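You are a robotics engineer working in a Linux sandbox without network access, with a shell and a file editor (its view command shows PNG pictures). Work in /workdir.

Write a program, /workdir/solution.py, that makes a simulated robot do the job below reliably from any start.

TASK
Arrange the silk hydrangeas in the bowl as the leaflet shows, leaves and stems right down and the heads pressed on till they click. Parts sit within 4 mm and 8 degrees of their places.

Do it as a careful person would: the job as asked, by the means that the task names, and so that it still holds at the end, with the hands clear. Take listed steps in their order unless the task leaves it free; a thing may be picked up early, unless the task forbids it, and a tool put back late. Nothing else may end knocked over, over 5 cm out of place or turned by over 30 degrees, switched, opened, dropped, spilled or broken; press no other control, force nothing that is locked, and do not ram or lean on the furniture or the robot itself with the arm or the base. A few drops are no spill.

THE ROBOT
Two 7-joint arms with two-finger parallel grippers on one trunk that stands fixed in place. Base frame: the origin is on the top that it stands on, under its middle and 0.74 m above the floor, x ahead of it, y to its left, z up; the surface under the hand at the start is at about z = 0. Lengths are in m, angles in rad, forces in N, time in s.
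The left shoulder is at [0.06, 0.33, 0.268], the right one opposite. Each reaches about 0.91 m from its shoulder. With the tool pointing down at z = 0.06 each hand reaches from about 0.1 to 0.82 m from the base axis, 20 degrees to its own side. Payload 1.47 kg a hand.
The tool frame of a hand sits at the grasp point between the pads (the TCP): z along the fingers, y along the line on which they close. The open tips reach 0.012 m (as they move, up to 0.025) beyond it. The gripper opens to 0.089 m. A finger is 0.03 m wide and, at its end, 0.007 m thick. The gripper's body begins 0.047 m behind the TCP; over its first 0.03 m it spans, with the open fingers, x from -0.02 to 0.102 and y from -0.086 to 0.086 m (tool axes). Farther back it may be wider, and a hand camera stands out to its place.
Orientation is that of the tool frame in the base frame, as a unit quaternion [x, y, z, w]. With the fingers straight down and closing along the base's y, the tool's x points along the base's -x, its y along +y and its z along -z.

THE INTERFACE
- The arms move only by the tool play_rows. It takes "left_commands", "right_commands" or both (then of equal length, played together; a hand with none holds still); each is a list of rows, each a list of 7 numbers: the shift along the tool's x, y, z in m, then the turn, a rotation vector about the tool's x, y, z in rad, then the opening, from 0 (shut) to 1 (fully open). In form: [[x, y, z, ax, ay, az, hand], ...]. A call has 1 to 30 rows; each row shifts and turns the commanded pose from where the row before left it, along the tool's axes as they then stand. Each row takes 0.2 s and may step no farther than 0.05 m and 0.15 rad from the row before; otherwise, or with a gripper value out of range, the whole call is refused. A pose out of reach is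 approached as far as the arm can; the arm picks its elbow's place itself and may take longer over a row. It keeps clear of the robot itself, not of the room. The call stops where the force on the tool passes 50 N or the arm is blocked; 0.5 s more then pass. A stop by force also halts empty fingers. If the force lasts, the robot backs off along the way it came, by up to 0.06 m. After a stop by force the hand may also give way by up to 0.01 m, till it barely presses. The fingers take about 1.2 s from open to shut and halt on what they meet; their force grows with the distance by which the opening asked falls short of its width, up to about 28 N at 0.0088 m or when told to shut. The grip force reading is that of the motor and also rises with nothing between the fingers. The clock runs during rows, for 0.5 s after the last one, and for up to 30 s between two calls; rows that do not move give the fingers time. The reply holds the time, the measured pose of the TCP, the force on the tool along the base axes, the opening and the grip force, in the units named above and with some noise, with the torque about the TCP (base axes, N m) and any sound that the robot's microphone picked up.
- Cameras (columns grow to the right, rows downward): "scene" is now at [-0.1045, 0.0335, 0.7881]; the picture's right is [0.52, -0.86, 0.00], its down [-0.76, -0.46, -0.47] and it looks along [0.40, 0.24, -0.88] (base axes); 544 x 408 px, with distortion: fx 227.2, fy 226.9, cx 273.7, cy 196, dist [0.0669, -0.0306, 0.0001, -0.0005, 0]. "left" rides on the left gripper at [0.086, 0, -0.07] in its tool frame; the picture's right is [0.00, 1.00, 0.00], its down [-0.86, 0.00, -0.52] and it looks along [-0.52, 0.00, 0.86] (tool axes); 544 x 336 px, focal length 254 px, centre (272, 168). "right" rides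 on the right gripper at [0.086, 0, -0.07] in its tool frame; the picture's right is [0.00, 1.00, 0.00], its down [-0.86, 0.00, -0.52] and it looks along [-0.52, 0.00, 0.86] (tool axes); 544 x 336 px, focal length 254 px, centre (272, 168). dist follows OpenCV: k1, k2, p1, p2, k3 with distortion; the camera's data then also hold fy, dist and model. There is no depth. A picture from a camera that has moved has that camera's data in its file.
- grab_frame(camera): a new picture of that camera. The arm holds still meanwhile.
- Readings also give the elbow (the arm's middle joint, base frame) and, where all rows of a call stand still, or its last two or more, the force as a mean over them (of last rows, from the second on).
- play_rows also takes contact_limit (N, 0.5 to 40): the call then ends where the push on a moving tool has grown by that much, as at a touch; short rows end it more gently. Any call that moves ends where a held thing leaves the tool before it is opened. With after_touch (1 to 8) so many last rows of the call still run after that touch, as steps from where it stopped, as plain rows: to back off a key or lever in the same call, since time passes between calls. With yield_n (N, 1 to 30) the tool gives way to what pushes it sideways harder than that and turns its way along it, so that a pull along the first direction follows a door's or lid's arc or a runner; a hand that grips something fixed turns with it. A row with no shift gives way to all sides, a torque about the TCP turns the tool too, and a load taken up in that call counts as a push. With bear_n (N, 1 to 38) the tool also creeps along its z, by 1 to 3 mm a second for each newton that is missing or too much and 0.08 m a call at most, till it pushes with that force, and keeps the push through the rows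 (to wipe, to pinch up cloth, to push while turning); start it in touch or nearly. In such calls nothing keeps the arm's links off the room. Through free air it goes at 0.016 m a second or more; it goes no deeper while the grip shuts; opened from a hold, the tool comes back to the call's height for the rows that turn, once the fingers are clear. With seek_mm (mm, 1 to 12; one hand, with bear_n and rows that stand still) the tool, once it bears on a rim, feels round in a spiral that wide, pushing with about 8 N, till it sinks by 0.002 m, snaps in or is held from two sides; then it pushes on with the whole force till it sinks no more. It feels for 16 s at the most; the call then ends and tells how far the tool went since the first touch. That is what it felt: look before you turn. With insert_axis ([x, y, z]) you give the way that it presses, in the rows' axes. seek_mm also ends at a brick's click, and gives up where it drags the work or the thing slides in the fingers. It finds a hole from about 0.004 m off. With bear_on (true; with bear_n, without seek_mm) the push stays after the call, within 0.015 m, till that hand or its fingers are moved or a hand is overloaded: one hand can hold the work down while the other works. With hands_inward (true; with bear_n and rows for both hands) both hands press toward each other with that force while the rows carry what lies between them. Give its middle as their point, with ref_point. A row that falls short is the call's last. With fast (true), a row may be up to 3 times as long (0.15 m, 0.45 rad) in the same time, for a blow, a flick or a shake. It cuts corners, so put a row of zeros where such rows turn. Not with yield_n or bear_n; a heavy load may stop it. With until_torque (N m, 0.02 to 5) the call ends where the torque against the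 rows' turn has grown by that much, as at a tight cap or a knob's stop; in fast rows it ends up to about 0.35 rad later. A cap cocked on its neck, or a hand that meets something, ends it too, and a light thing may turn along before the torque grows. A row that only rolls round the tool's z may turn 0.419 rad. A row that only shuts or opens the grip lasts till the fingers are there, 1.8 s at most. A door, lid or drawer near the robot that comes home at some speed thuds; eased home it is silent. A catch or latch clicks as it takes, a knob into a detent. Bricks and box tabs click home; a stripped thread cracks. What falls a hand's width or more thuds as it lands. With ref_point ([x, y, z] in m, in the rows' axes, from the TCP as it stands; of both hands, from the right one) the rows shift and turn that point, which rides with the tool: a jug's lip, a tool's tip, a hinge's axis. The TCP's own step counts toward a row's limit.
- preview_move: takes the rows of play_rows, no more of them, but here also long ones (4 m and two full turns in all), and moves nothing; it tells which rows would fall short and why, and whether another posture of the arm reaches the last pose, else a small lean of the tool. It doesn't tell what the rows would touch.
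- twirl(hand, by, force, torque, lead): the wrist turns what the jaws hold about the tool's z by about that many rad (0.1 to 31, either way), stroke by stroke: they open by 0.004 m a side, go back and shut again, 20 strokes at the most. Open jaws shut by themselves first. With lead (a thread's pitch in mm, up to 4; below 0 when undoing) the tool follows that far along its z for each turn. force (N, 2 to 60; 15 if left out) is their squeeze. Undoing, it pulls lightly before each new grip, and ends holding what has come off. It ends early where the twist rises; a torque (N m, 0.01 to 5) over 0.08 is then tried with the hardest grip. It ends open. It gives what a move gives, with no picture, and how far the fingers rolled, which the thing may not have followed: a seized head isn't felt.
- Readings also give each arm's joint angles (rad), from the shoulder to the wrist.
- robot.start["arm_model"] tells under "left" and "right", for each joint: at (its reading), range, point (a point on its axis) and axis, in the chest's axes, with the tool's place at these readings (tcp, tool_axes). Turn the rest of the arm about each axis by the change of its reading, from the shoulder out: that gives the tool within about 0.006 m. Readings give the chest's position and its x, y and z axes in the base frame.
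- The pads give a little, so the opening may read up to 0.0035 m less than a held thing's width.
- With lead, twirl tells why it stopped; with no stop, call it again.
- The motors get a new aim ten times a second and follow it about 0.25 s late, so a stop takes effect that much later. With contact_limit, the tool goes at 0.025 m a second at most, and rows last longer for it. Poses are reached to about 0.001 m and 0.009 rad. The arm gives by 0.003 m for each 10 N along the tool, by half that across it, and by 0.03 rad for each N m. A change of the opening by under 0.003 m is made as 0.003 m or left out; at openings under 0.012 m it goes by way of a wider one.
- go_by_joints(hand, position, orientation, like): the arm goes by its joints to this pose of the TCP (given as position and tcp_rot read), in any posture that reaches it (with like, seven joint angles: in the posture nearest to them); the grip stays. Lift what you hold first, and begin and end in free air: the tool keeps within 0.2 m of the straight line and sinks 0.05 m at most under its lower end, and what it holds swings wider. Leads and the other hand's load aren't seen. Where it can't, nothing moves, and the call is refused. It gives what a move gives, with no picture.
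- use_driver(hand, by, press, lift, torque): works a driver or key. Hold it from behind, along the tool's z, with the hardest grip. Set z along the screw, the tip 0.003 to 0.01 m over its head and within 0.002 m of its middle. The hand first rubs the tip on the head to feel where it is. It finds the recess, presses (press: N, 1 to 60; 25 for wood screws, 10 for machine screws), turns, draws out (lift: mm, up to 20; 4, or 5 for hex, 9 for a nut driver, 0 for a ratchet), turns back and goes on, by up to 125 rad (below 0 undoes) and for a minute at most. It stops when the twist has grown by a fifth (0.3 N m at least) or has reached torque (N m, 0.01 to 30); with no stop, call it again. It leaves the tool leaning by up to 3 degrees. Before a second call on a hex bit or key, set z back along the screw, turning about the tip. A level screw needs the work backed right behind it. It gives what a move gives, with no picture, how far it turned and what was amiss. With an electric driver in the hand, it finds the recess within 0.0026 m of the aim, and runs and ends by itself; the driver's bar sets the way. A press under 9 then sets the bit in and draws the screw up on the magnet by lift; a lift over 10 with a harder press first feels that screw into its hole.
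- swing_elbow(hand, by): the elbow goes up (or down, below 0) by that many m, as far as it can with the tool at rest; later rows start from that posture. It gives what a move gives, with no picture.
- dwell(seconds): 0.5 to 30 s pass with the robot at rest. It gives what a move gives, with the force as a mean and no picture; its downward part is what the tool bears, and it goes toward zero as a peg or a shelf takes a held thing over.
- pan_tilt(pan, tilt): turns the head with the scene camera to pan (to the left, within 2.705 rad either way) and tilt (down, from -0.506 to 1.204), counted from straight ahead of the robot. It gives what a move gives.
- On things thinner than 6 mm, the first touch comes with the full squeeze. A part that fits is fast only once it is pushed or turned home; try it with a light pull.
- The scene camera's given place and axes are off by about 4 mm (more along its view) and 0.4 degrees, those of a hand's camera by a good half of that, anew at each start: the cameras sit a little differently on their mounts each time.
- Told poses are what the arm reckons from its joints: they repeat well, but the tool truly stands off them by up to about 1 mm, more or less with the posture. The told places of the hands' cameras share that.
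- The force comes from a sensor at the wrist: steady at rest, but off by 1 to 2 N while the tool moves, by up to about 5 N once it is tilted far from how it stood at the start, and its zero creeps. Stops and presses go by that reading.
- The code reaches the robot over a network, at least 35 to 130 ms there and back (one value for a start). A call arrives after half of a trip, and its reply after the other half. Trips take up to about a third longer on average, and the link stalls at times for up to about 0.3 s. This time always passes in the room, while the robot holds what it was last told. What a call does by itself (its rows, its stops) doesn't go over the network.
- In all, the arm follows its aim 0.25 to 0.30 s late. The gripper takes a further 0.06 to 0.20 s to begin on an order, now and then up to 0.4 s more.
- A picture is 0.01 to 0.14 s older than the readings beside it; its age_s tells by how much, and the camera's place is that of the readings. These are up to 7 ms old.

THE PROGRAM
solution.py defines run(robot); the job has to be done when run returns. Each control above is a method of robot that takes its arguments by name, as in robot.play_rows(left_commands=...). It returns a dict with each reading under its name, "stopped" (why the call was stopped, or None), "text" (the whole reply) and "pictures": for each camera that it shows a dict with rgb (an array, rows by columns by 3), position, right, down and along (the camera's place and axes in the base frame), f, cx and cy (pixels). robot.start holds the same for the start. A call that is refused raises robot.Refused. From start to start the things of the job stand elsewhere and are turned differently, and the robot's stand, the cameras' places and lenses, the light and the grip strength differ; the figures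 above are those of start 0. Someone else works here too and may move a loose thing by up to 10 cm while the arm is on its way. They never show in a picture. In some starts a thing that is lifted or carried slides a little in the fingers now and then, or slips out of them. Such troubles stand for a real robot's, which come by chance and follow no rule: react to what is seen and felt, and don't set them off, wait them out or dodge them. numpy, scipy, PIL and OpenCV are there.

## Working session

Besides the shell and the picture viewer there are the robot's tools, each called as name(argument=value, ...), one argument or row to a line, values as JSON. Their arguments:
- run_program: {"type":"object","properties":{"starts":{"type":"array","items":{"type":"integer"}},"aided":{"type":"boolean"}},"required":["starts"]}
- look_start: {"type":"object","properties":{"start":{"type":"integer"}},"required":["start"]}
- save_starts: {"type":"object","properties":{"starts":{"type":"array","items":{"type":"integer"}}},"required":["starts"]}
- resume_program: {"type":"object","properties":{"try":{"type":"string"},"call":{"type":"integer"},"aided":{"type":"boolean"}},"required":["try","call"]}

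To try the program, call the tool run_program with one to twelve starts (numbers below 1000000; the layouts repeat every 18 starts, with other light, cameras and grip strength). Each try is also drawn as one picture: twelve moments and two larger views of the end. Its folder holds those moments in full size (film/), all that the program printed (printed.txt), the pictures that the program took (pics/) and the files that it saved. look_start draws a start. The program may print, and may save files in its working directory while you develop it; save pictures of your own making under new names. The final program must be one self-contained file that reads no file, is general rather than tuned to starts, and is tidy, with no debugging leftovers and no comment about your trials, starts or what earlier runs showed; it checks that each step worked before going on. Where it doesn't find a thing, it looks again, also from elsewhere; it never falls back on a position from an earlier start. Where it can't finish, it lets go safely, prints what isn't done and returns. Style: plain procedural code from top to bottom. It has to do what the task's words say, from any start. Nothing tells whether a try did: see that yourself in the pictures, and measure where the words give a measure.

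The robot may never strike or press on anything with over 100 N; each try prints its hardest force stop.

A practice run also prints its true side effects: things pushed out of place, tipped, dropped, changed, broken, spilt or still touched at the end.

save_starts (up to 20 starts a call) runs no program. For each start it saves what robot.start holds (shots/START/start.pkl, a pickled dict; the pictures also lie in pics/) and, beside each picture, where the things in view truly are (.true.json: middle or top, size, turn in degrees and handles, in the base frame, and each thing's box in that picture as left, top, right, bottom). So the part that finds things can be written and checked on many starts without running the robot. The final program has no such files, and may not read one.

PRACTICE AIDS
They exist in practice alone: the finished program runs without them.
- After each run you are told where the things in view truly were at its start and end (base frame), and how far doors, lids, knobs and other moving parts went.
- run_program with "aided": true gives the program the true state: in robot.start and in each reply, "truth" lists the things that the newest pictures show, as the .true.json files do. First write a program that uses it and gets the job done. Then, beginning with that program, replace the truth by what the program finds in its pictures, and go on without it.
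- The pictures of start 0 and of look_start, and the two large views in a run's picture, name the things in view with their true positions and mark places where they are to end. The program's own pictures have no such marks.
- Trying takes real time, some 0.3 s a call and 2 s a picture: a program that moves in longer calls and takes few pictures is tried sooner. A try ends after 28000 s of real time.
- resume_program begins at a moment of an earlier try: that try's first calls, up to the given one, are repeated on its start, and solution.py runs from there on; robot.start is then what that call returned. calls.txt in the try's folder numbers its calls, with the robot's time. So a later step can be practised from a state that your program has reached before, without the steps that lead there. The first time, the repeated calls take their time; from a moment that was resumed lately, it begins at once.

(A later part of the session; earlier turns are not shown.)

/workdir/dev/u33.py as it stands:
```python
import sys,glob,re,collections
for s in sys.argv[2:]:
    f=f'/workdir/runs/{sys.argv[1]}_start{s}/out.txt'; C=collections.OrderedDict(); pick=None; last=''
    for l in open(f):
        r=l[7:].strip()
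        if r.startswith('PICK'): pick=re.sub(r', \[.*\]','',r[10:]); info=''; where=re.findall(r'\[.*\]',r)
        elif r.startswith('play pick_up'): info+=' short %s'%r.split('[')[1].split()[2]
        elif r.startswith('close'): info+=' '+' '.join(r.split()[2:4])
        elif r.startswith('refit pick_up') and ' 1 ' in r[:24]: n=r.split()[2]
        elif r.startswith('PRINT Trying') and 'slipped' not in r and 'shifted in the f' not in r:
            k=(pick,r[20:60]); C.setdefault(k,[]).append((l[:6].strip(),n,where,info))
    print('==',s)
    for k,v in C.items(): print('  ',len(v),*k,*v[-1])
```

View /workdir/dev/v.png

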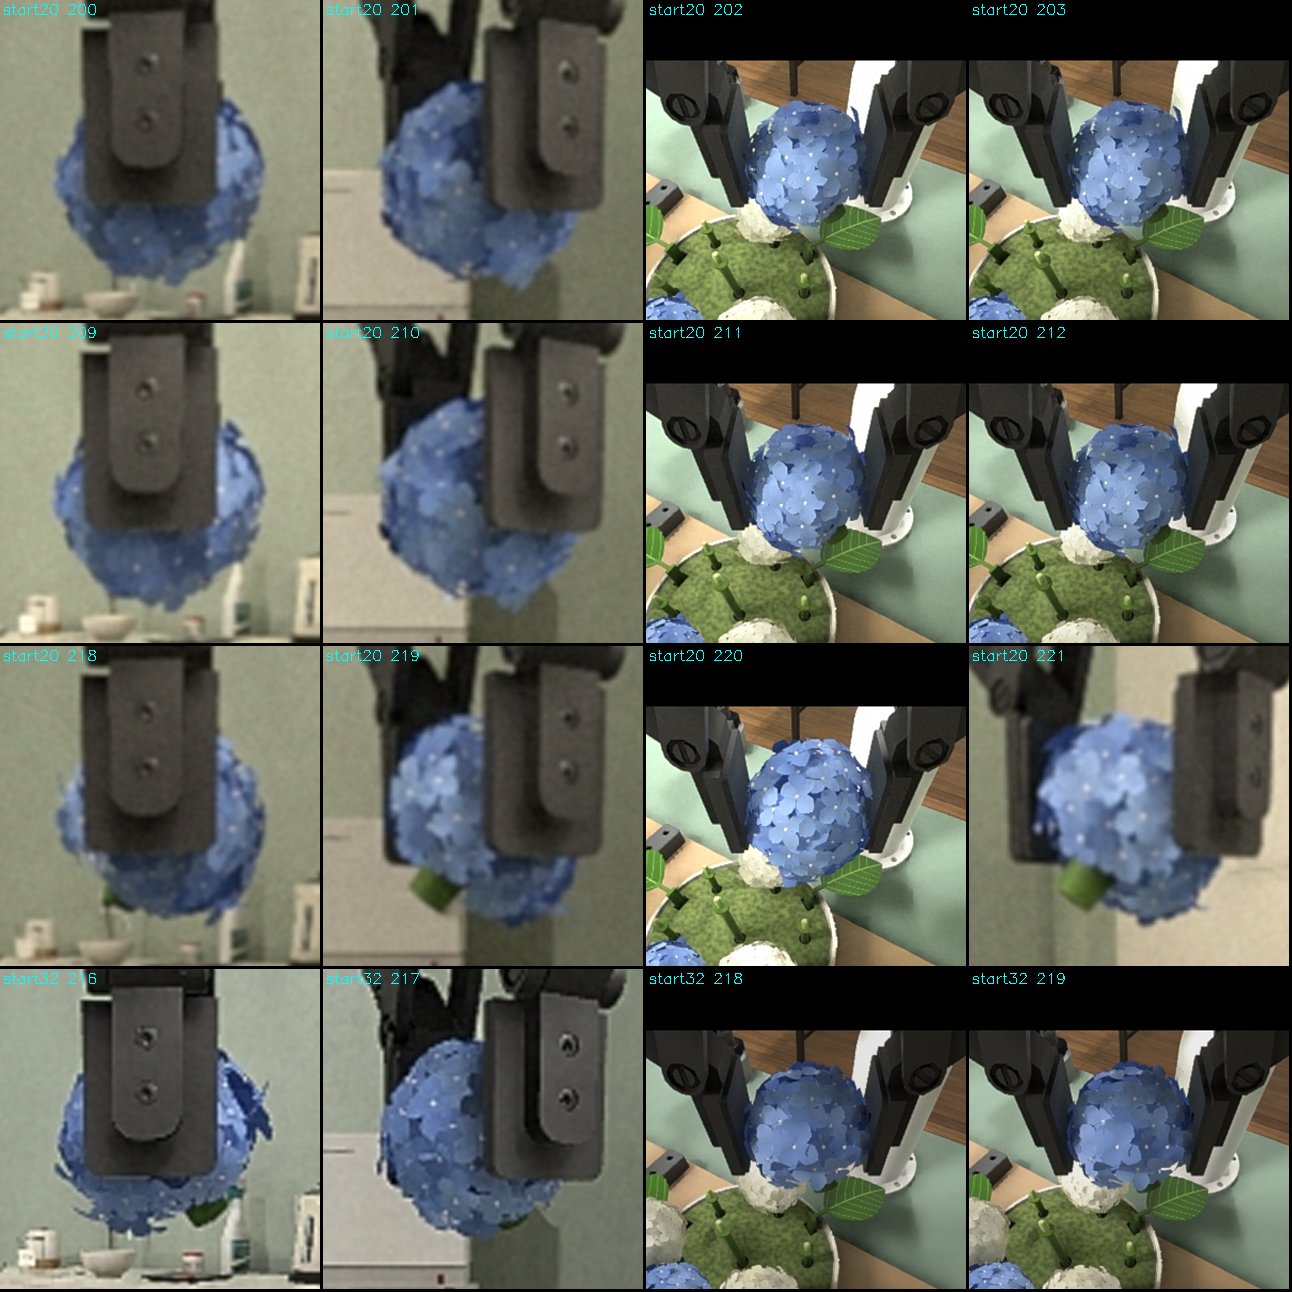

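```bash
cd /workdir; cat src/e_arms.py; sed -n 1,92p src/a_geometry.py; cat dev/x_head.py; cat dev/ed.py
```

```text
# ---------------------------------------------------------------- arms

OTHER = {'left': 'right', 'right': 'left'}
SIDE = {'left': 1, 'right': -1}
WRIST, WRIST_LIMIT = (0, 0, -0.26), 0.665  # the wrist in the tool's axes, and how far toward the wall it may go

rig = Record()  # the robot, its last reply, and for each hand its commanded pose, opening, lens and load


class Trouble(Exception):
    """A step did not work out, and may be tried again."""


class Blocked(Trouble):
    """A hand could not get to where it was sent."""


class GiveUp(Exception):
    """The job cannot be finished."""


def connect(robot):
    rig.robot, rig.reply, rig.model = robot, robot.start, robot.start['arm_model']
    rig.aim = {hand: tool(hand) for hand in OTHER}
    rig.opening = {hand: FULL_OPENING for hand in OTHER}
    rig.lens = {hand: Record(mount=MOUNT, offset=np.eye(4), cast=np.zeros(2)) for hand in OTHER}
    rig.load = {hand: None for hand in OTHER}


def tool(hand):
    return frame(rig.reply[hand + '_position'], Rotation.from_quat(rig.reply[hand + '_tcp_rot']).as_matrix())


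def width(hand):
    return rig.reply[hand + '_opening']


def arm_pose(hand, angles):
    """The tool's pose at these joint angles, and its Jacobian."""
    model, pose, axes, points = rig.model[hand], frame(rig.reply['chest position']), [], []
    for axis, point, angle in zip(np.array(model['axis']), np.array(model['point']), angles - model['at']):
        axes.append(pose[:3, :3] @ axis)
        points.append(apply(pose, point))
        rotation = cv2.Rodrigues(axis * angle)[0]
        pose = pose @ frame(point - rotation @ point, rotation)
    pose = pose @ frame(model['tcp'], np.transpose(model['tool_axes']))
    return pose, np.c_[np.cross(axes, pose[:3, 3] - points), axes].T


def solve_arm(hand, target):
    """Easy joint angles that put the tool at target, or None. The wrist's range counts only in the last steps."""
    if apply(target, WRIST)[0] > WRIST_LIMIT:
        return None
    model = rig.model[hand]
    low, high = np.transpose(model['range']) + np.outer((1, -1), [0.02] * 6 + [0.12])
    azimuth = np.radians(heading(target[:3, 3] - model['point'][0]))
    angles = np.array([model['axis'][0][2] * azimuth, -0.4, 0, 2.4, 0, 1.1, 0])
    pose, jacobian = arm_pose(hand, angles)
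    angles[6] = jacobian[3:, 6] @ pose[:3, 2] * np.radians(heading(pose[:3, :3].T @ target[:3, 0]))
    for count in range(24):
        pose, jacobian = arm_pose(hand, angles)
        error = np.r_[target[:3, 3] - pose[:3, 3], untwist(target @ inverse(pose))[3:]]
        limited = (np.arange(7) < 6) | (count > 13)
        for _ in range(2):
            step = -angles * (0, 0, 0.3, 0, 0.1, 0, 0)
            step += jacobian.T @ np.linalg.solve(jacobian @ jacobian.T + 1e-4 * np.eye(6), error - jacobian @ step)
            jacobian = jacobian * ~(limited & ((angles >= high) & (step > 0) | (angles <= low) & (step < 0)))
        angles = angles + step / max(1, 2 * abs(step).max())
        angles = np.where(limited, np.clip(angles, low, high), (angles + np.pi) % (2 * np.pi) - np.pi)
    fits = np.linalg.norm(error[:3]) < 3 * MM and np.linalg.norm(error[3:]) < 0.02
    return angles if fits and angles[3] > 0.5 and abs(angles[1] * angles[2]) < 0.7 else None


def near(a, b, distance, angle):
    return all(np.less(gap(a, b), (distance, angle)))


def take_reply(reply):
    """Keep a move's reply, and notice if a part has slipped out of the fingers."""
    rig.reply = reply
    for hand, part in rig.load.items():
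        told = f'({hand} hand): the held thing left' in reply['text']
        if part and (told or width(hand) < part.grasp.width - 5 * MM):
            rig.aim = {each: tool(each) for each in OTHER}
            lose(hand)


def lose(hand):
    part, rig.load[hand] = rig.load[hand], None
    table.lost_at.append(tool(hand)[:3, 3])
    raise Trouble(f'the {part.shape.name} slipped out of the {hand} hand')


def play(hand, poses, step=0.048, **limits):
    """Move the tool through these poses along straight lines. Returns whether it got to the last one."""
    path = [rig.aim[hand]]
    for pose in poses:
        start, count = path[-1], int(np.ceil(max(np.divide(gap(path[-1], pose), (step, 8.3))) - 0.02))
        path += [between(start, pose, (index + 1) / count) for index in range(count)]
    rows = [untwist(inverse(a) @ b).tolist() + [rig.opening[hand] / FULL_OPENING] for a, b in zip(path, path[1:])]
    for first in range(0, len(rows), 30):
        take_reply(rig.robot.play_rows(**{hand + '_commands': rows[first:first + 30]}, **limits))
        aim = path[min(first + 30, len(rows))]
        if rig.reply['stopped'] or not near(aim, tool(hand), 3 * MM, 2):
            rig.aim[hand] = tool(hand)
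            return False
        rig.aim[hand] = between(aim, tool(hand), 0.4)
    return True


def set_opening(hand, opening):
    """Open or shut the fingers where the hand is, and wait for them."""
    rig.opening[hand] = opening
    rig.reply = rig.robot.play_rows(**{hand + '_commands': [[0, 0, 0, 0, 0, 0, opening / FULL_OPENING]]})


def open_wide(hand):
    if width(hand) < FULL_OPENING - 3 * MM:
        set_opening(hand, FULL_OPENING)


def headroom(hand, pose):
    """How far the hand and its load are, at this pose, above everything on the table."""
    points = np.vstack([corners(box) for box in hand_boxes(rig.opening[hand])])
    if rig.load[hand]:
        points = np.vstack([points, apply(inverse(rig.load[hand].hold), rig.load[hand].shape.core)])
    return apply(pose, points)[:, 2].min() - SAFE_HEIGHT


def raised(hand, pose):
    return shift(z=max(0, -headroom(hand, pose))) @ pose


def make_way(hand, target, room):
    """Move this hand out sideways if the other one needs the room to work at target."""
    lack = room - SIDE[hand] * (tool(hand)[1, 3] - target[1, 3])
    if lack > 0.02:
        above = raised(hand, rig.aim[hand])
        aside = shift(y=SIDE[hand] * lack) @ above
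        if solve_arm(hand, aside) is None or not play(hand, [above, aside]):
            travel(hand, shift(0.35, aside[1, 3], 0.3) @ turn('z', 180) @ DOWN, room=0)


def swing(hand, target, goal):
    """Go by the joints to target, where they stand at goal, high enough to clear everything on the way."""
    angles = np.array(rig.reply[hand + '_joint angles'])
    start = raised(hand, rig.aim[hand])
    if start[2, 3] - rig.aim[hand][2, 3] > 5 * MM:
        play(hand, [start])
        angles = np.array(rig.reply[hand + '_joint angles'])
    dip = -min(headroom(hand, arm_pose(hand, way)[0]) for way in np.linspace(angles, goal, 9))
    if dip > 0.012:
        play(hand, [shift(z=dip) @ start])
        target = shift(z=dip) @ target
    try:
        take_reply(rig.robot.go_by_joints(hand=hand, position=target[:3, 3].tolist(), like=goal.tolist(),
                                          orientation=Rotation.from_matrix(target[:3, :3]).as_quat().tolist()))
    except rig.robot.Refused:
        return False
    arrived = not rig.reply['stopped'] and near(target, tool(hand), 3 * MM, 2)
    rig.aim[hand] = between(target, tool(hand), 0.4 if arrived else 1)
    return arrived


def travel(hand, target, room=0.22):
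    """Go to target over the top of everything, after the other hand has made so much room, or more if need be."""
    above = raised(hand, target)
    goal = solve_arm(hand, above)
    if goal is None:
        raise Blocked(f'the {hand} hand cannot reach that far')
    for attempt in range(4):
        if room:
            make_way(OTHER[hand], target, room + 0.06 * attempt)
        if attempt == 2:
            home = frame((0.38, SIDE[hand] * 0.33, 0.35), rig.aim[hand][:3, :3])
            play(hand, [raised(hand, rig.aim[hand]), home, pointed(home, (0, 0, -1), home[:3, 3])])
        start = raised(hand, rig.aim[hand])
        roll = abs(goal[6] - rig.reply[hand + '_joint angles'][6])
        if near(tool(hand), target, 3 * MM, 2):
            return
        if attempt % 2 == 0 and roll < 2 and near(start, above, 1, 45):
            play(hand, [start, above, target])
        elif swing(hand, above, goal):
            play(hand, [target])
        if rig.reply['stopped'] or np.linalg.norm(rig.reply[hand + '_force']) > 12:
            play(hand, [between(tool(hand), start, min(1, 0.03 / (gap(tool(hand), start)[0] + MM)))])
            raise Trouble(f'the {hand} hand met something on its way')
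        if near(tool(hand), target, 4 * MM, 2):
            return
    raise Blocked(f'the {hand} hand cannot get there')


def viewpoint(point, distance, bearing, pitch):
    """The tool's pose from which its camera looks at point along that bearing, pitched down by so many degrees."""
    sight = frame(point) @ turn('z', bearing) @ turn('y', pitch + 90) @ turn('z', 90)
    return sight @ shift(z=-distance) @ inverse(MOUNT)


def view_of(picture, hand):
    axes = np.array([picture['right'], picture['down'], picture['along']]).T
    hands = [(rig.lens[each].offset @ tool(each), hand_boxes(width(each))[:8 if each == hand else None])
             for each in OTHER]
    return Record(rgb=picture['rgb'], f=picture['f'], centre=np.array([picture['cx'], picture['cy']]), hands=hands,
                  lens=rig.lens[hand], tool=frame(tool(hand)[:3, 3], axes @ MOUNT[:3, :3].T))


def look(hand):
    return view_of(rig.robot.grab_frame(camera=hand)['pictures'][hand], hand)
"""Arrange silk hydrangeas in the bowl as the leaflet shows: the leaves, then the stems, then the heads.

The hand cameras find the bowl and the loose parts by fitting their outlines. The left hand picks each part up, or gets
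it from the right hand if it lies badly. The other camera measures how the part sits in the fingers. It is then put in
by feel, and a look at the seat checks the result. A step that fails is taken up again from what the cameras show.
"""
from contextlib import suppress
from itertools import product
from types import SimpleNamespace as Record

import cv2
import numpy as np
from scipy.ndimage import binary_opening
from scipy.optimize import least_squares
from scipy.spatial import cKDTree
from scipy.spatial.transform import Rotation

MM = 0.001
cv2.setNumThreads(1)


# ---------------------------------------------------------------- poses (4 x 4 matrices)

def frame(position=(0, 0, 0), rotation=np.eye(3)):
    pose = np.eye(4)
    pose[:3, :3], pose[:3, 3] = rotation, position
    return pose


def shift(x=0.0, y=0.0, z=0.0):
    return frame((x, y, z))


def turn(axis, degrees):
    return frame(rotation=Rotation.from_euler(axis, degrees, degrees=True).as_matrix())


def twist(step):
    return frame(step[:3], cv2.Rodrigues(np.array(step[3:], float))[0])


def untwist(pose):
    return np.r_[pose[:3, 3], Rotation.from_matrix(pose[:3, :3]).as_rotvec()]


def inverse(pose):
    return frame(-pose[:3, :3].T @ pose[:3, 3], pose[:3, :3].T)


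def apply(pose, points):
    return np.asarray(points) @ pose[:3, :3].T + pose[:3, 3]


def unit(vectors):
    return vectors / (np.linalg.norm(vectors, axis=-1, keepdims=True) + 1e-12)


def angle_between(a, b):
    return np.degrees(np.arccos(np.clip(unit(np.asarray(a, float)) @ unit(np.asarray(b, float)), -1, 1)))


def gap(a, b):
    """Distance (m) and angle (degrees) between two poses."""
    step = untwist(inverse(a) @ b)
    return np.linalg.norm(step[:3]), np.degrees(np.linalg.norm(step[3:]))


def between(a, b, share):
    return a @ twist(share * untwist(inverse(a) @ b))


def lean(pose, way=(0, 0, 1)):
    """Degrees between the pose's z axis and that way."""
    return angle_between(pose[:3, 2], way)


def pointed(pose, way, point):
    """The pose, swung about that point by the shortest turn that takes its z axis that way."""
    swing = unit(np.cross(pose[:3, 2], way)) * np.radians(lean(pose, way))
    return twist(np.r_[point, swing]) @ frame(np.negative(point)) @ pose


def heading(vector):
    return np.degrees(np.arctan2(vector[1], vector[0]))


def circle(count, radius=1.0):
    angles = np.arange(count) * 2 * np.pi / count
    return radius * np.c_[np.cos(angles), np.sin(angles)]


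DOWN = turn('y', 180)

_TMAX = 1700
_lift, _search, _check_seat = lift, search, check_seat
_D = Record(rng=None, seen={})
class _Slip:
    def __init__(self, robot, hand, k): self._r, self.hand, self.k = robot, hand, k
    def __getattr__(self, n): return getattr(self._r, n)
    def play_rows(self, **a):
        rig.robot = self._r; key = self.hand + '_commands'
        if 'contact_limit' in a: return self._r.play_rows(**a)
        rows = a[key]; k = int(self.k * len(rows))
        a[key] = rows[:k] + [row[:6] + [(width(self.hand) + 12 * MM) / FULL_OPENING] for row in rows[k:]]
        _log('DROP', rig.load[self.hand].shape.name, k, len(rows), tool(self.hand)[:3, 3] * 1000)
        self._r.play_rows(**a)
        return self._r.play_rows(**{key: [[0] * 7]})
def lift(hand, part):
    if _D.rng is None: _D.rng = np.random.default_rng(int(rig.robot.start['pictures']['left']['rgb'].sum()))
    on_peg = part.shape.kind == 'head' and part.pose[2, 3] > 0.019 and lean(part.pose) < 10
    index = sum(s.filled for s in table.seats if s.shape.kind == 'head')
    if on_peg and _who(3) != 'make_room' and _D.seen.get(index, 0) < 2 and index < 5:
        _D.seen[index] = _D.seen.get(index, 0) + 1
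        rig.robot = _Slip(rig.robot, hand, _D.rng.uniform(0.15, 1))
    _lift(hand, part)
def search(seat):
    try: _search(seat)
    except GiveUp:
        _log('PRINT LOST', seat.shape.name); seat.filled = seat.fake = True
def check_seat(seat, *a):
    if not hasattr(seat, 'fake'): _check_seat(seat, *a)
def sub(p,a,b):
    s=open(p).read(); assert a in s,(p,a); open(p,'w').write(s.replace(a,b))
def between(p,a,b,new):
    s=open(p).read(); i=s.index(a); j=s.index(b,i) if b else len(s); open(p,'w').write(s[:i]+new+s[j:])
A,B,C,D,E_,F,G,H,I=['/workdir/src/'+n+'.py' for n in 'a_geometry b_shapes c_vision d_search e_arms f_grasps g_table h_handling i_job'.split()]
T='/workdir/dev/trace.py'
```

```bash
cd /workdir; ls runs/028_start20; awk 'NR<3' runs/028_start20/calls.txt; grep -nE " (90[3-9]|91[0-9])\.[0-9]" runs/028_start20/calls.txt | cut -c1-160 | head -30; python3 dev/u33 028 1 2 3 14 16 19 21 34 37 38 | cut -c1-200 | head -120
```

```text
calls.txt
film
film.png
out.txt
pics
printed.txt
solution.py
views.pkl
1 1.8 s go_by_joints
2 1.9 s grab_frame
611:611 903.1 s go_by_joints
612:612 903.1 s grab_frame
613:613 907.1 s go_by_joints
614:614 908.4 s play_rows
615:615 908.5 s grab_frame
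616:616 909.5 s play_rows
617:617 913.8 s play_rows
618:618 915.7 s play_rows
619:619 917.5 s play_rows
620:620 918.9 s play_rows
python3.13: can't open file '/workdir/dev/u33': [Errno 2] No such file or directory
```

```bash
cd /workdir; ls dev | tr '\n' ' '; python3 dev/u33.py 028 1 2 3 14 16 19 21 34 37 38 | cut -c1-200 | head -120
```

```text
base.py build.sh c004.pkl calib0.py cases.pkl e1.py e2.py e3.py e4.py e5.py e6.py ed.py fitleaf.py kin0.py lib0.py lib1.py loose.pkl m_left_0.png m_left_1.png m_right_0.png m_right_1.png m_scene_0.png m_scene_1.png mc.py mont.py mv.py ortho.py ps.txt t1.py t2.py t3.py t4.py t5.py t6.py t7.py t8.py t9.py trace.py u1.py u10.py u11.py u12.py u13.py u14.py u15.py u16.py u17.py u18.py u19.py u2.py u20.py u21.py u22.py u23.py u24.py u3.py u30.py u31.py u32.py u33.py u34.py u35.py u36.py u37.py u38.py u39.py u4.py u40.py u41.py u42.py u43.py u44.py u45 u45.py u46.py u47.py u48.py u49.py u5.py u50.py u6.py u7.py u8.py u9.py v.png v2.png x1.py x_drop.py x_head.py x_leaf.py x_lean.py x_reach.py == 1
   2  head None the white head is hard to get at. 715.0 v136 [] 
   1 head ('left', 10, 0, 'tilt 0') the white head is hard to get at. 748.4 v159 ['[242.0, 583.0, 48.0]']  True 52.0
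== 2
   2  head None the white head is hard to get at. 760.0 v137 [] 
   1 head ('left', 10, 0, 'tilt 0') the white head is hard to get at. 795.5 v163 ['[243.0, 583.0, 48.0]']  True 52.3
   1  head ('left', 88, 0, 'tilt 0') the white head stopped 12 mm above its s 940.3 v172 ['[277.0, 544.0, 41.0]']  True 49.9 True 49.9 True 52.8
== 3
   2  head None the white head is hard to get at. 673.2 v137 [] 
   1 head ('left', 11, 0, 'tilt 0') the white head is hard to get at. 707.5 v151 ['[322.0, 584.0, 49.0]']  True 50.4
   1 head ('left', 88, 0, 'tilt 0') the blue head shifted in the right hand. 1100.8 v210 ['[400.0, 539.0, 40.0]']  True 50.0 True 50.0
   2 head ('left', 88, 0, 'tilt 0') the blue head stopped 12 mm above its se 1202.9 v210 ['[400.0, 539.0, 40.0]']  True 50.0 True 50.0 True 52.5
== 14
   2  head ('left', 88, 0, 'tilt 25') the white head was not gripped. 641.0 v137 ['[293.0, 537.0, 38.0]']  short -32.5
   2  head None the white head is hard to get at. 771.9 v142 [] 
   1 head ('left', 11, 0, 'tilt 0') the white head is hard to get at. 809.5 v169 ['[321.0, 584.0, 48.0]']  True 50.4
== 16
   1 head ('left', 12, 0, 'tilt 0') the blue head is no longer where it was. 884.1 v176 ['[242.0, 583.0, 48.0]'] 
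   1 head ('right', 88, 0, 'tilt 25') the right hand cannot get there. 1116.2 v202 ['[164.0, 468.0, 23.0]'] 
== 19
   2  head None the white head is hard to get at. 728.7 v135 [] 
   1 head ('left', 10, 0, 'tilt 0') the white head is hard to get at. 764.4 v159 ['[243.0, 584.0, 47.0]']  True 52.0
   1  head ('left', 88, 0, 'tilt 0') the white head shifted in the left hand. 825.8 v168 ['[276.0, 560.0, 37.0]']  True 52.5
== 21
   2  head None the white head is hard to get at. 728.9 v132 [] 
   1 head ('left', 10, 0, 'tilt 0') the white head is hard to get at. 765.1 v156 ['[243.0, 583.0, 48.0]']  True 52.4
== 34
   2  head None the white head is hard to get at. 728.6 v138 [] 
   1 head ('left', 10, 0, 'tilt 0') the white head is hard to get at. 762.4 v162 ['[242.0, 584.0, 48.0]']  True 52.4
   3 head ('left', 88, 0, 'tilt 0') the blue head stopped 12 mm above its se 1151.4 v211 ['[390.0, 511.0, 38.0]']  True 50.0 True 50.8 True 52.0
   1 head ('left', 88, 0, 'tilt 0') the blue head stopped 13 mm above its se 1184.3 v211 ['[390.0, 511.0, 38.0]']  True 50.0 True 50.8 True 52.0
== 37
   2  head None the white head is hard to get at. 754.4 v142 [] 
   1 head ('left', 10, 0, 'tilt 0') the white head is hard to get at. 789.2 v166 ['[243.0, 584.0, 47.0]']  True 51.9
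   1 head ('left', 12, 0, 'tilt 0') the blue head in the left hand could not 974.2 v199 ['[376.0, 541.0, 34.0]']  True 50.7
   1 head ('left', 88, 0, 'tilt 0') the blue head stopped 2 mm above its sea 1204.3 v225 ['[378.0, 542.0, 35.0]']  True 50.4 True 51.3 True 53.7
   1 head ('left', 88, 0, 'tilt 0') the blue head in the left hand could not 1241.2 v225 ['[378.0, 542.0, 35.0]']  True 50.4 True 51.3 True 53.7
== 38
```

```bash
cd /workdir; awk '$1>=1100 && $1<=1230' runs/028_start34/out.txt | grep -vE "REFUSED|swing|play travel" | cut -c1-200 | head -50; echo; awk '$1>=900 && $1<=985' runs/028_start2/out.txt | grep -vE "REFUSED|swing|play travel" | cut -c1-200 | head -50; echo;  awk '$1>=1160 && $1<=1330' runs/028_start37/out.txt | grep -vE "REFUSED|swing|play travel" | cut -c1-200 | head -50
```

```text
1103.6    sink 7 high 12.4 False [ 0.8 -0.6] [-0.1  0.3  2. ] True
1117.7    seat leaf True v230 0.56 [-0.5 -0.9 -0.  -0.5  1.7  0.1] ERR [ 1.2 -0.6  0.9] tilt 0.0/3
1117.7    seat leaf True v230 0.74 [-0.5 -0.2  0.5 -0.4  2.2  0.1] ERR [1.3 1.  0.9] tilt 0.0/3
1117.7    seat leaf True v230 0.55 [-0.1 -0.2  0.2  0.5  1.9 -0.1] ERR [ 0.  -1.3  0.9] tilt 0.0/3
1117.7    seat leaf True v230 0.79 [ 0.3 -0.3  0.   0.3  1.7  0.1] ERR [0.2 1.9 0.9] tilt 0.0/3
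1117.7    seat leaf True v230 0.51 [ 0.2 -0.1  0.4 -0.   1.7 -0.7] ERR [-1.2 -0.4  0.9] tilt 0.0/3
1117.7    seat leaf True v230 0.54 [ 0.3 -0.5 -0.  -0.2  1.8  0.4] ERR [-1.1  1.2  0.9] tilt 0.0/3
1117.7    seat white head True v230 0.61 [-0.6 -0.3  0.6  0.  -0.  -0. ] no truth
1117.7    seat white head True v230 0.79 [-0.4 -0.3  1.2  0.  -0.  -0. ] ERR [ 0.   0.3 -1.5] tilt 0.0/0
1117.7    seat white head True v230 0.74 [-0.3  0.3  1.2 -0.  -0.  -0. ] no truth
1117.7    seat blue head True v230 0.72 [ 0.3  0.1  0.7 -0.   0.   0. ] no truth
1117.7    seat blue head True v230 0.80 [ 0.7 -0.5  0.7  0.   0.  -0. ] no truth
1117.7 CHECK_BOWL v231 [297.1 288.3  73. ] 0.04 []
1117.7 PRINT Trying again: the blue head stopped 12 mm above its seat.
1123.4    seat leaf True v232 0.55 [-0.6 -0.4  0.   0.3  1.4 -0.4] ERR [ 1.2 -0.6  0.9] tilt 0.0/3
1123.4    seat leaf True v232 0.74 [-0.7 -0.1  0.8 -0.4  2.2  0.2] ERR [1.3 1.  0.9] tilt 0.0/3
1123.4    seat leaf True v232 0.54 [ 0.  -0.7  0.6  0.4  1.8 -0.2] ERR [ 0.  -1.3  0.9] tilt 0.0/3
1123.4    seat leaf True v232 0.78 [0.2 0.  0.4 0.5 1.7 0.1] ERR [0.2 1.9 0.9] tilt 0.0/3
1123.4    seat leaf True v232 0.52 [ 0.1 -0.6  0.8 -0.   2.  -0.2] ERR [-1.2 -0.4  0.9] tilt 0.0/3
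1123.4    seat leaf True v232 0.49 [ 0.4 -0.2  0.1 -0.2  1.6  0. ] ERR [-1.1  1.2  0.9] tilt 0.0/3
1123.4    seat white head True v232 0.60 [-0.8 -0.3  0.9  0.  -0.  -0. ] no truth
1123.4    seat white head True v232 0.76 [-0.3 -0.2  1.5  0.  -0.   0. ] ERR [ 0.   0.3 -1.5] tilt 0.0/0
1123.4    seat white head True v232 0.74 [-0.2  0.7  1.3 -0.  -0.  -0. ] no truth
1123.4    seat blue head True v232 0.70 [ 0.7  0.2  1.2 -0.   0.   0. ] no truth
1123.4    seat blue head True v232 0.80 [ 0.6 -0.5  0.8  0.   0.   0. ] no truth
1123.4 CHECK_BOWL v233 [297.1 288.3  73. ] 0.04 []
1135.0    hold inspect v235 3 0.54 [ 0.3 -0.9 -0.1 -0.3 -0.4  0.1] ERR [ 1.2  0.2 -0.8] tilt 0.5/11
1135.0   put_in [-30.0, -52.0, 30.0] yaw 150
1140.0    sink 7 high 12.1 False [ 0.8 -0.6] [-0.1  0.1  1.7] True
1151.4    seat leaf True v237 0.56 [-0.8 -0.7 -0.  -0.2  1.7 -0.2] ERR [ 1.2 -0.6  0.9] tilt 0.0/3
1151.4    seat leaf True v237 0.74 [-0.6  0.3  0.6 -0.2  2.  -0.1] ERR [1.3 1.  0.9] tilt 0.0/3
1151.4    seat leaf True v237 0.54 [-0.1 -0.7  0.5  0.3  1.9 -0.3] ERR [ 0.  -1.3  0.9] tilt 0.0/3
1151.4    seat leaf True v237 0.78 [0.2 0.  0.2 0.5 1.6 0.3] ERR [0.2 1.9 0.9] tilt 0.0/3
1151.4    seat leaf True v237 0.52 [ 0.3 -0.5  0.4 -0.3  1.6 -0.7] ERR [-1.2 -0.4  0.9] tilt 0.0/3
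1151.4    seat leaf True v237 0.48 [ 0.6 -0.5  0.  -0.7  1.6  0.1] ERR [-1.1  1.2  0.9] tilt 0.0/3
1151.4    seat white head True v237 0.59 [-0.7 -0.   0.7 -0.  -0.  -0. ] no truth
1151.4    seat white head True v237 0.78 [-0.4 -0.4  1.3  0.  -0.   0. ] ERR [ 0.   0.3 -1.5] tilt 0.0/0
1151.4    seat white head True v237 0.74 [-0.1  0.6  1.4 -0.  -0.  -0. ] no truth
1151.4    seat blue head True v237 0.68 [ 0.8 -0.2  1.   0.   0.   0. ] no truth
1151.4    seat blue head True v237 0.80 [ 0.3 -0.9  0.8  0.   0.   0. ] no truth
1151.4 CHECK_BOWL v238 [297.1 288.3  73. ] 0.04 []
1151.4 PRINT Trying again: the blue head stopped 12 mm above its seat.
1166.3    hold inspect v240 3 0.54 [-0.1 -0.3  0.1 -0.4 -0.1 -0. ] ERR [ 0.9 -0.8 -0.6] tilt 0.3/11
1166.3   put_in [-30.0, -52.0, 30.0] yaw 150
1171.4    sink 7 high 12.6 False [ 0.6 -0.6] [0.4 0.2 1.1] True
1184.3    seat leaf True v242 0.60 [-0.7 -0.5  0.1  0.1  1.6  0. ] ERR [ 1.2 -0.6  0.9] tilt 0.0/3
1184.3    seat leaf True v242 0.74 [-0.7  0.1  0.7 -0.4  2.1  0.1] ERR [1.3 1.  0.9] tilt 0.0/3
1184.3    seat leaf True v242 0.54 [-0.1 -0.8  0.5  0.2  1.9 -0. ] ERR [ 0.  -1.3  0.9] tilt 0.0/3
1184.3    seat leaf True v242 0.76 [ 0.1 -0.   0.5  0.5  1.6  0.3] ERR [0.2 1.9 0.9] tilt 0.0/3
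1184.3    seat leaf True v242 0.52 [-0.1 -0.7  0.7 -0.   2.3  0. ] ERR [-1.2 -0.4  0.9] tilt 0.0/3

 901.2    hold hand_over v185 2 0.31 [ 0.3 -1.2 -0.7 -0.  -0.  -0. ] no truth
 907.0    close left True 52.8 27.3 [ 0.2 -0.1 -0.1]
 922.6    hold inspect v188 3 0.68 [ 2.   2.4 -1.3  1.3 -0.9 -0.1] no truth
 922.6   put_in [30.0, -52.0, 30.0] yaw -180
 926.7    sink 7 high 11.5 False [ 0.9 -0.1] [-1.  -0.1  0.4] True
 940.3    seat leaf True v190 0.60 [-0.6  0.1 -0.4  0.6  2.6  0.7] ERR [ 1.2 -0.6  1.1] tilt 0.0/3
 940.3    seat leaf True v190 0.68 [ 0.2 -0.3 -0.6 -0.6  1.1 -0.3] ERR [1.3 0.  1.1] tilt 0.0/3
 940.3    seat leaf True v190 0.51 [-0.4 -0.7 -0.2 -0.2  2.5 -0.2] ERR [-1.1 -1.3  1.1] tilt 0.0/3
 940.3    seat leaf True v190 0.81 [ 0.4  0.7 -0.8  0.9  1.7  0.8] ERR [-0.8  0.9  1.1] tilt 0.0/3
 940.3    seat leaf True v190 0.61 [-0.  -0.   0.2 -0.5  2.2 -0.4] ERR [-1.2 -0.4  1.1] tilt 0.0/3
 940.3    seat leaf True v190 0.82 [-0.3  0.   0.3 -0.2  2.7  0.3] ERR [-1.1  0.2  1.1] tilt 0.0/3
 940.3    seat white head True v190 0.55 [-0.9  0.6  0.5 -0.  -0.  -0. ] ERR [-0.9  0.3 -1.3] tilt 0.0/0
 940.3    seat white head True v190 0.76 [ 0.2  0.3  0.5 -0.   0.   0. ] no truth
 940.3 CHECK_BOWL v191 [297.1 288.3  73.2] 0.06 []
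 940.3 PRINT Trying again: the white head stopped 12 mm above its seat.
 954.5    hold inspect v193 3 0.64 [ 0.   0.2  0.4  0.8 -0.7 -0.1] no truth
 954.5   put_in [30.0, -52.0, 30.0] yaw -180
 959.1    sink 7 high 4.5 False [ 1.5 -0.3] [ 0.  -0.9  2.5] True
 962.4    sink 22 high 3.2 False [-0.9 -0.3] [ 0.3 -1.3  6.4] False
 965.1   play sink left False {'step': 0.004, 'contact_limit': 30} [  7.6   2.1 -14.9  -0.1   1.1  -0.2] [ 0.7 -0.3 32.5] ['heard: snap']
 965.9    sink 30 high -0.4 True [-0.2 -0.5] [-0.3 -1.3  8.3] False
 965.9    release [-0.3 -1.3  8.3]
 969.2    seat white head True v195 0.47 [ 0.3 -0.7  0.6  0.   0.   0. ] no truth
 969.2 PICK blue head ('left', 12, 0, [402.0, 584.0, 48.0], 'tilt 0')
 972.2    refit pick_up v196 1 0.73 [ 0.1  1.2 -0.4  0.  -0.  -0. ] ERR [-0.1  1.8 -1.4] tilt 0.0/0
 972.2    refit pick_up v196 5 0.87 [-0.   0.4 -0.  -0.   0.  -0. ] ERR [-0.2  1.  -0.9] tilt 0.0/0
 977.4    close left True 52.1 27.3 [-0.8 -0.5  0.6]
 977.4 DROP blue head 2 6 [402.3 583.4  65.1]
 981.1 PRINT Trying again: the blue head slipped out of the left hand.
 981.1 survey [382.9 531.2 230.4] view 197 cpu 48

1167.2    hold inspect v237 3 0.46 [-2.1 -0.5 -1.  -2.3  5.7 -1. ] ERR [ 0.5  0.1 -0.4] tilt 6.2/22
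1167.2   put_in [-30.0, -52.0, 30.0] yaw 151
1173.2    sink 7 high 2.2 False [ 0.9 -0.3] [ 0.5 -1.7  1.8] True
1176.4    sink 22 high 2.0 False [ 1.1 -0.1] [ 0.  -1.8  3.3] True
1179.9    sink 30 high 1.9 False [ 0.1 -0.4] [ 0.6 -1.5  3.8] True
1187.8    sink 30 high 0.1 False [ 1.5 -1.4] [-4.6 -1.1  4. ] False
1204.3    seat leaf True v239 0.50 [ 0.  -0.2 -0.1  0.7  2.4  0.7] ERR [ 2.1 -0.7  0.6] tilt 0.0/3
1204.3    seat leaf True v239 0.69 [ 0.3 -0.3 -0.4  0.3  1.7 -0.6] ERR [2.1 1.  0.6] tilt 0.0/3
1204.3    seat leaf True v239 0.48 [ 0.1 -0.3  0.  -0.1  2.1 -0.1] ERR [ 0.9 -1.   0.7] tilt 0.0/3
1204.3    seat leaf True v239 0.80 [ 0.1 -1.2 -0.6 -1.8  1.7  0.5] ERR [-0.2  1.3  0.6] tilt 0.0/4
1204.3    seat leaf True v239 0.48 [-0.  -0.4  0.1 -0.6  1.5 -0.8] ERR [-0.4 -0.7  0.7] tilt 0.0/3
1204.3    seat leaf True v239 0.49 [-0.7 -0.1 -0.3  0.6  2.   0.8] ERR [-0.4  0.   0.6] tilt 0.0/3
1204.3    seat white head True v239 0.57 [ 0.2  0.3  0.3 -0.   0.  -0. ] ERR [ 1.9 -0.3 -1.8] tilt 0.0/0
1204.3    seat white head True v239 0.74 [-0.9  0.2  0.8 -0.  -0.   0. ] no truth
1204.3    seat white head True v239 0.78 [-0.9 -0.2  0.8  0.  -0.  -0. ] no truth
1204.3    seat blue head True v239 0.70 [-0.   0.2  0.7 -0.  -0.   0. ] no truth
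1204.3    seat blue head True v239 0.82 [ 0.4 -0.1  0.5  0.   0.   0. ] no truth
1204.3 CHECK_BOWL v240 [297.9 292.6  72.7] -1.97 []
1204.3 PRINT Trying again: the blue head stopped 2 mm above its seat.
1218.5    hold inspect v242 3 0.00 [ 0.1  0.1 -0.3  0.  -0.  -0. ] ERR [-17.    4.7  14.4] tilt 0.1/62
1226.9    hold inspect v244 4 0.00 [-0.4 -0.5 -0.7  0.  -0.   0. ] ERR [-16.3   4.3  14. ] tilt 0.1/62
1226.9 SET_DOWN left
1237.6   play set_down left False {'contact_limit': 4} [  0.7   0.8 -38.8   0.3   0.3  -0.1] [ 0.  -0.7  1.9] []
1241.2 PRINT Trying again: the blue head in the left hand could not be made out.
1251.7    seat leaf True v247 0.48 [ 0.5  0.4  0.  -0.2  2.7 -0.1] ERR [ 2.1 -0.7  0.6] tilt 0.0/3
1251.7    seat leaf True v247 0.67 [ 0.5 -0.9 -0.1 -0.3  2.6  0.1] ERR [2.1 1.  0.6] tilt 0.0/3
1251.7    seat leaf True v247 0.54 [ 0.2  0.1 -0.1 -0.7  2.2  0.2] ERR [ 0.9 -1.   0.7] tilt 0.0/3
1251.7    seat leaf True v247 0.67 [ 0.  -0.5 -0.4 -1.5  2.1  0.4] ERR [-0.2  1.3  0.6] tilt 0.0/4
1251.7    seat leaf True v247 0.55 [-0.2  0.2 -0.3  0.1  2.1  0.1] ERR [-0.4 -0.7  0.7] tilt 0.0/3
1251.7    seat leaf True v247 0.60 [-0.7  0.1  0.2  0.1  2.4  0.1] ERR [-0.4  0.   0.6] tilt 0.0/3
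1251.7    seat white head True v247 0.65 [ 1.1  0.7 -0.  -0.   0.   0. ] ERR [ 1.9 -0.3 -1.8] tilt 0.0/0
1251.7    seat white head True v247 0.82 [-0.8  1.4  0.8 -0.  -0.  -0. ] no truth
1251.7    seat white head True v247 0.77 [-0.5 -0.5  0.5  0.  -0.   0. ] no truth
1251.7    seat blue head True v247 0.70 [ 0.1  0.8  0.7 -0.   0.  -0. ] no truth
1251.7    seat blue head True v247 0.75 [ 0.8  0.7  0.  -0.   0.   0. ] no truth
1251.7 CHECK_BOWL v248 [297.9 292.6  72.7] -1.97 []
1251.7 survey [377.4 541.9  35.5] view 248 cpu 67
1265.3    found blue head [398.3 542.4  37.4] 65 ERR [ 1.3  0.4 -1.6] tilt 65.0/61
1265.3 PICK blue head ('left', 88, 0, [398.0, 542.0, 37.0], 'tilt 0')
1272.8    refit pick_up v252 1 0.81 [ 0.3  0.4  0.1 -0.   0.  -0. ] ERR [ 1.3 -0.  -1.3] tilt 65.0/61
1272.8    refit pick_up v252 5 0.91 [ 0.3  0.3  0.   0.   0.  -0. ] ERR [ 1.2  0.1 -1.2] tilt 65.0/61
1278.1    close left True 50.7 27.4 [ 0.4 -0.7  0.1]
1292.3    hold inspect v255 3 0.00 [ 0.5 -0.5  0.9  0.   0.  -0. ] ERR [-0.3 -1.5 -0.5] tilt 65.1/63
1292.3 HANDOVER left
1308.2    hold hand_over v257 2 0.59 [-0.8 -0.7  0.5 -0.3  0.6  0. ] ERR [ 0.1 -0.2 -0.6] tilt 114.3/117
1313.2    close right True 51.3 27.6 [ 3.4  0.9 -1.5]
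1328.7    hold inspect v260 3 0.46 [ 0.4  0.1 -0.1  0.  -0.   0.1] ERR [-0.1  0.6 -0. ] tilt 134.7/140
1328.7 HANDOVER right
```

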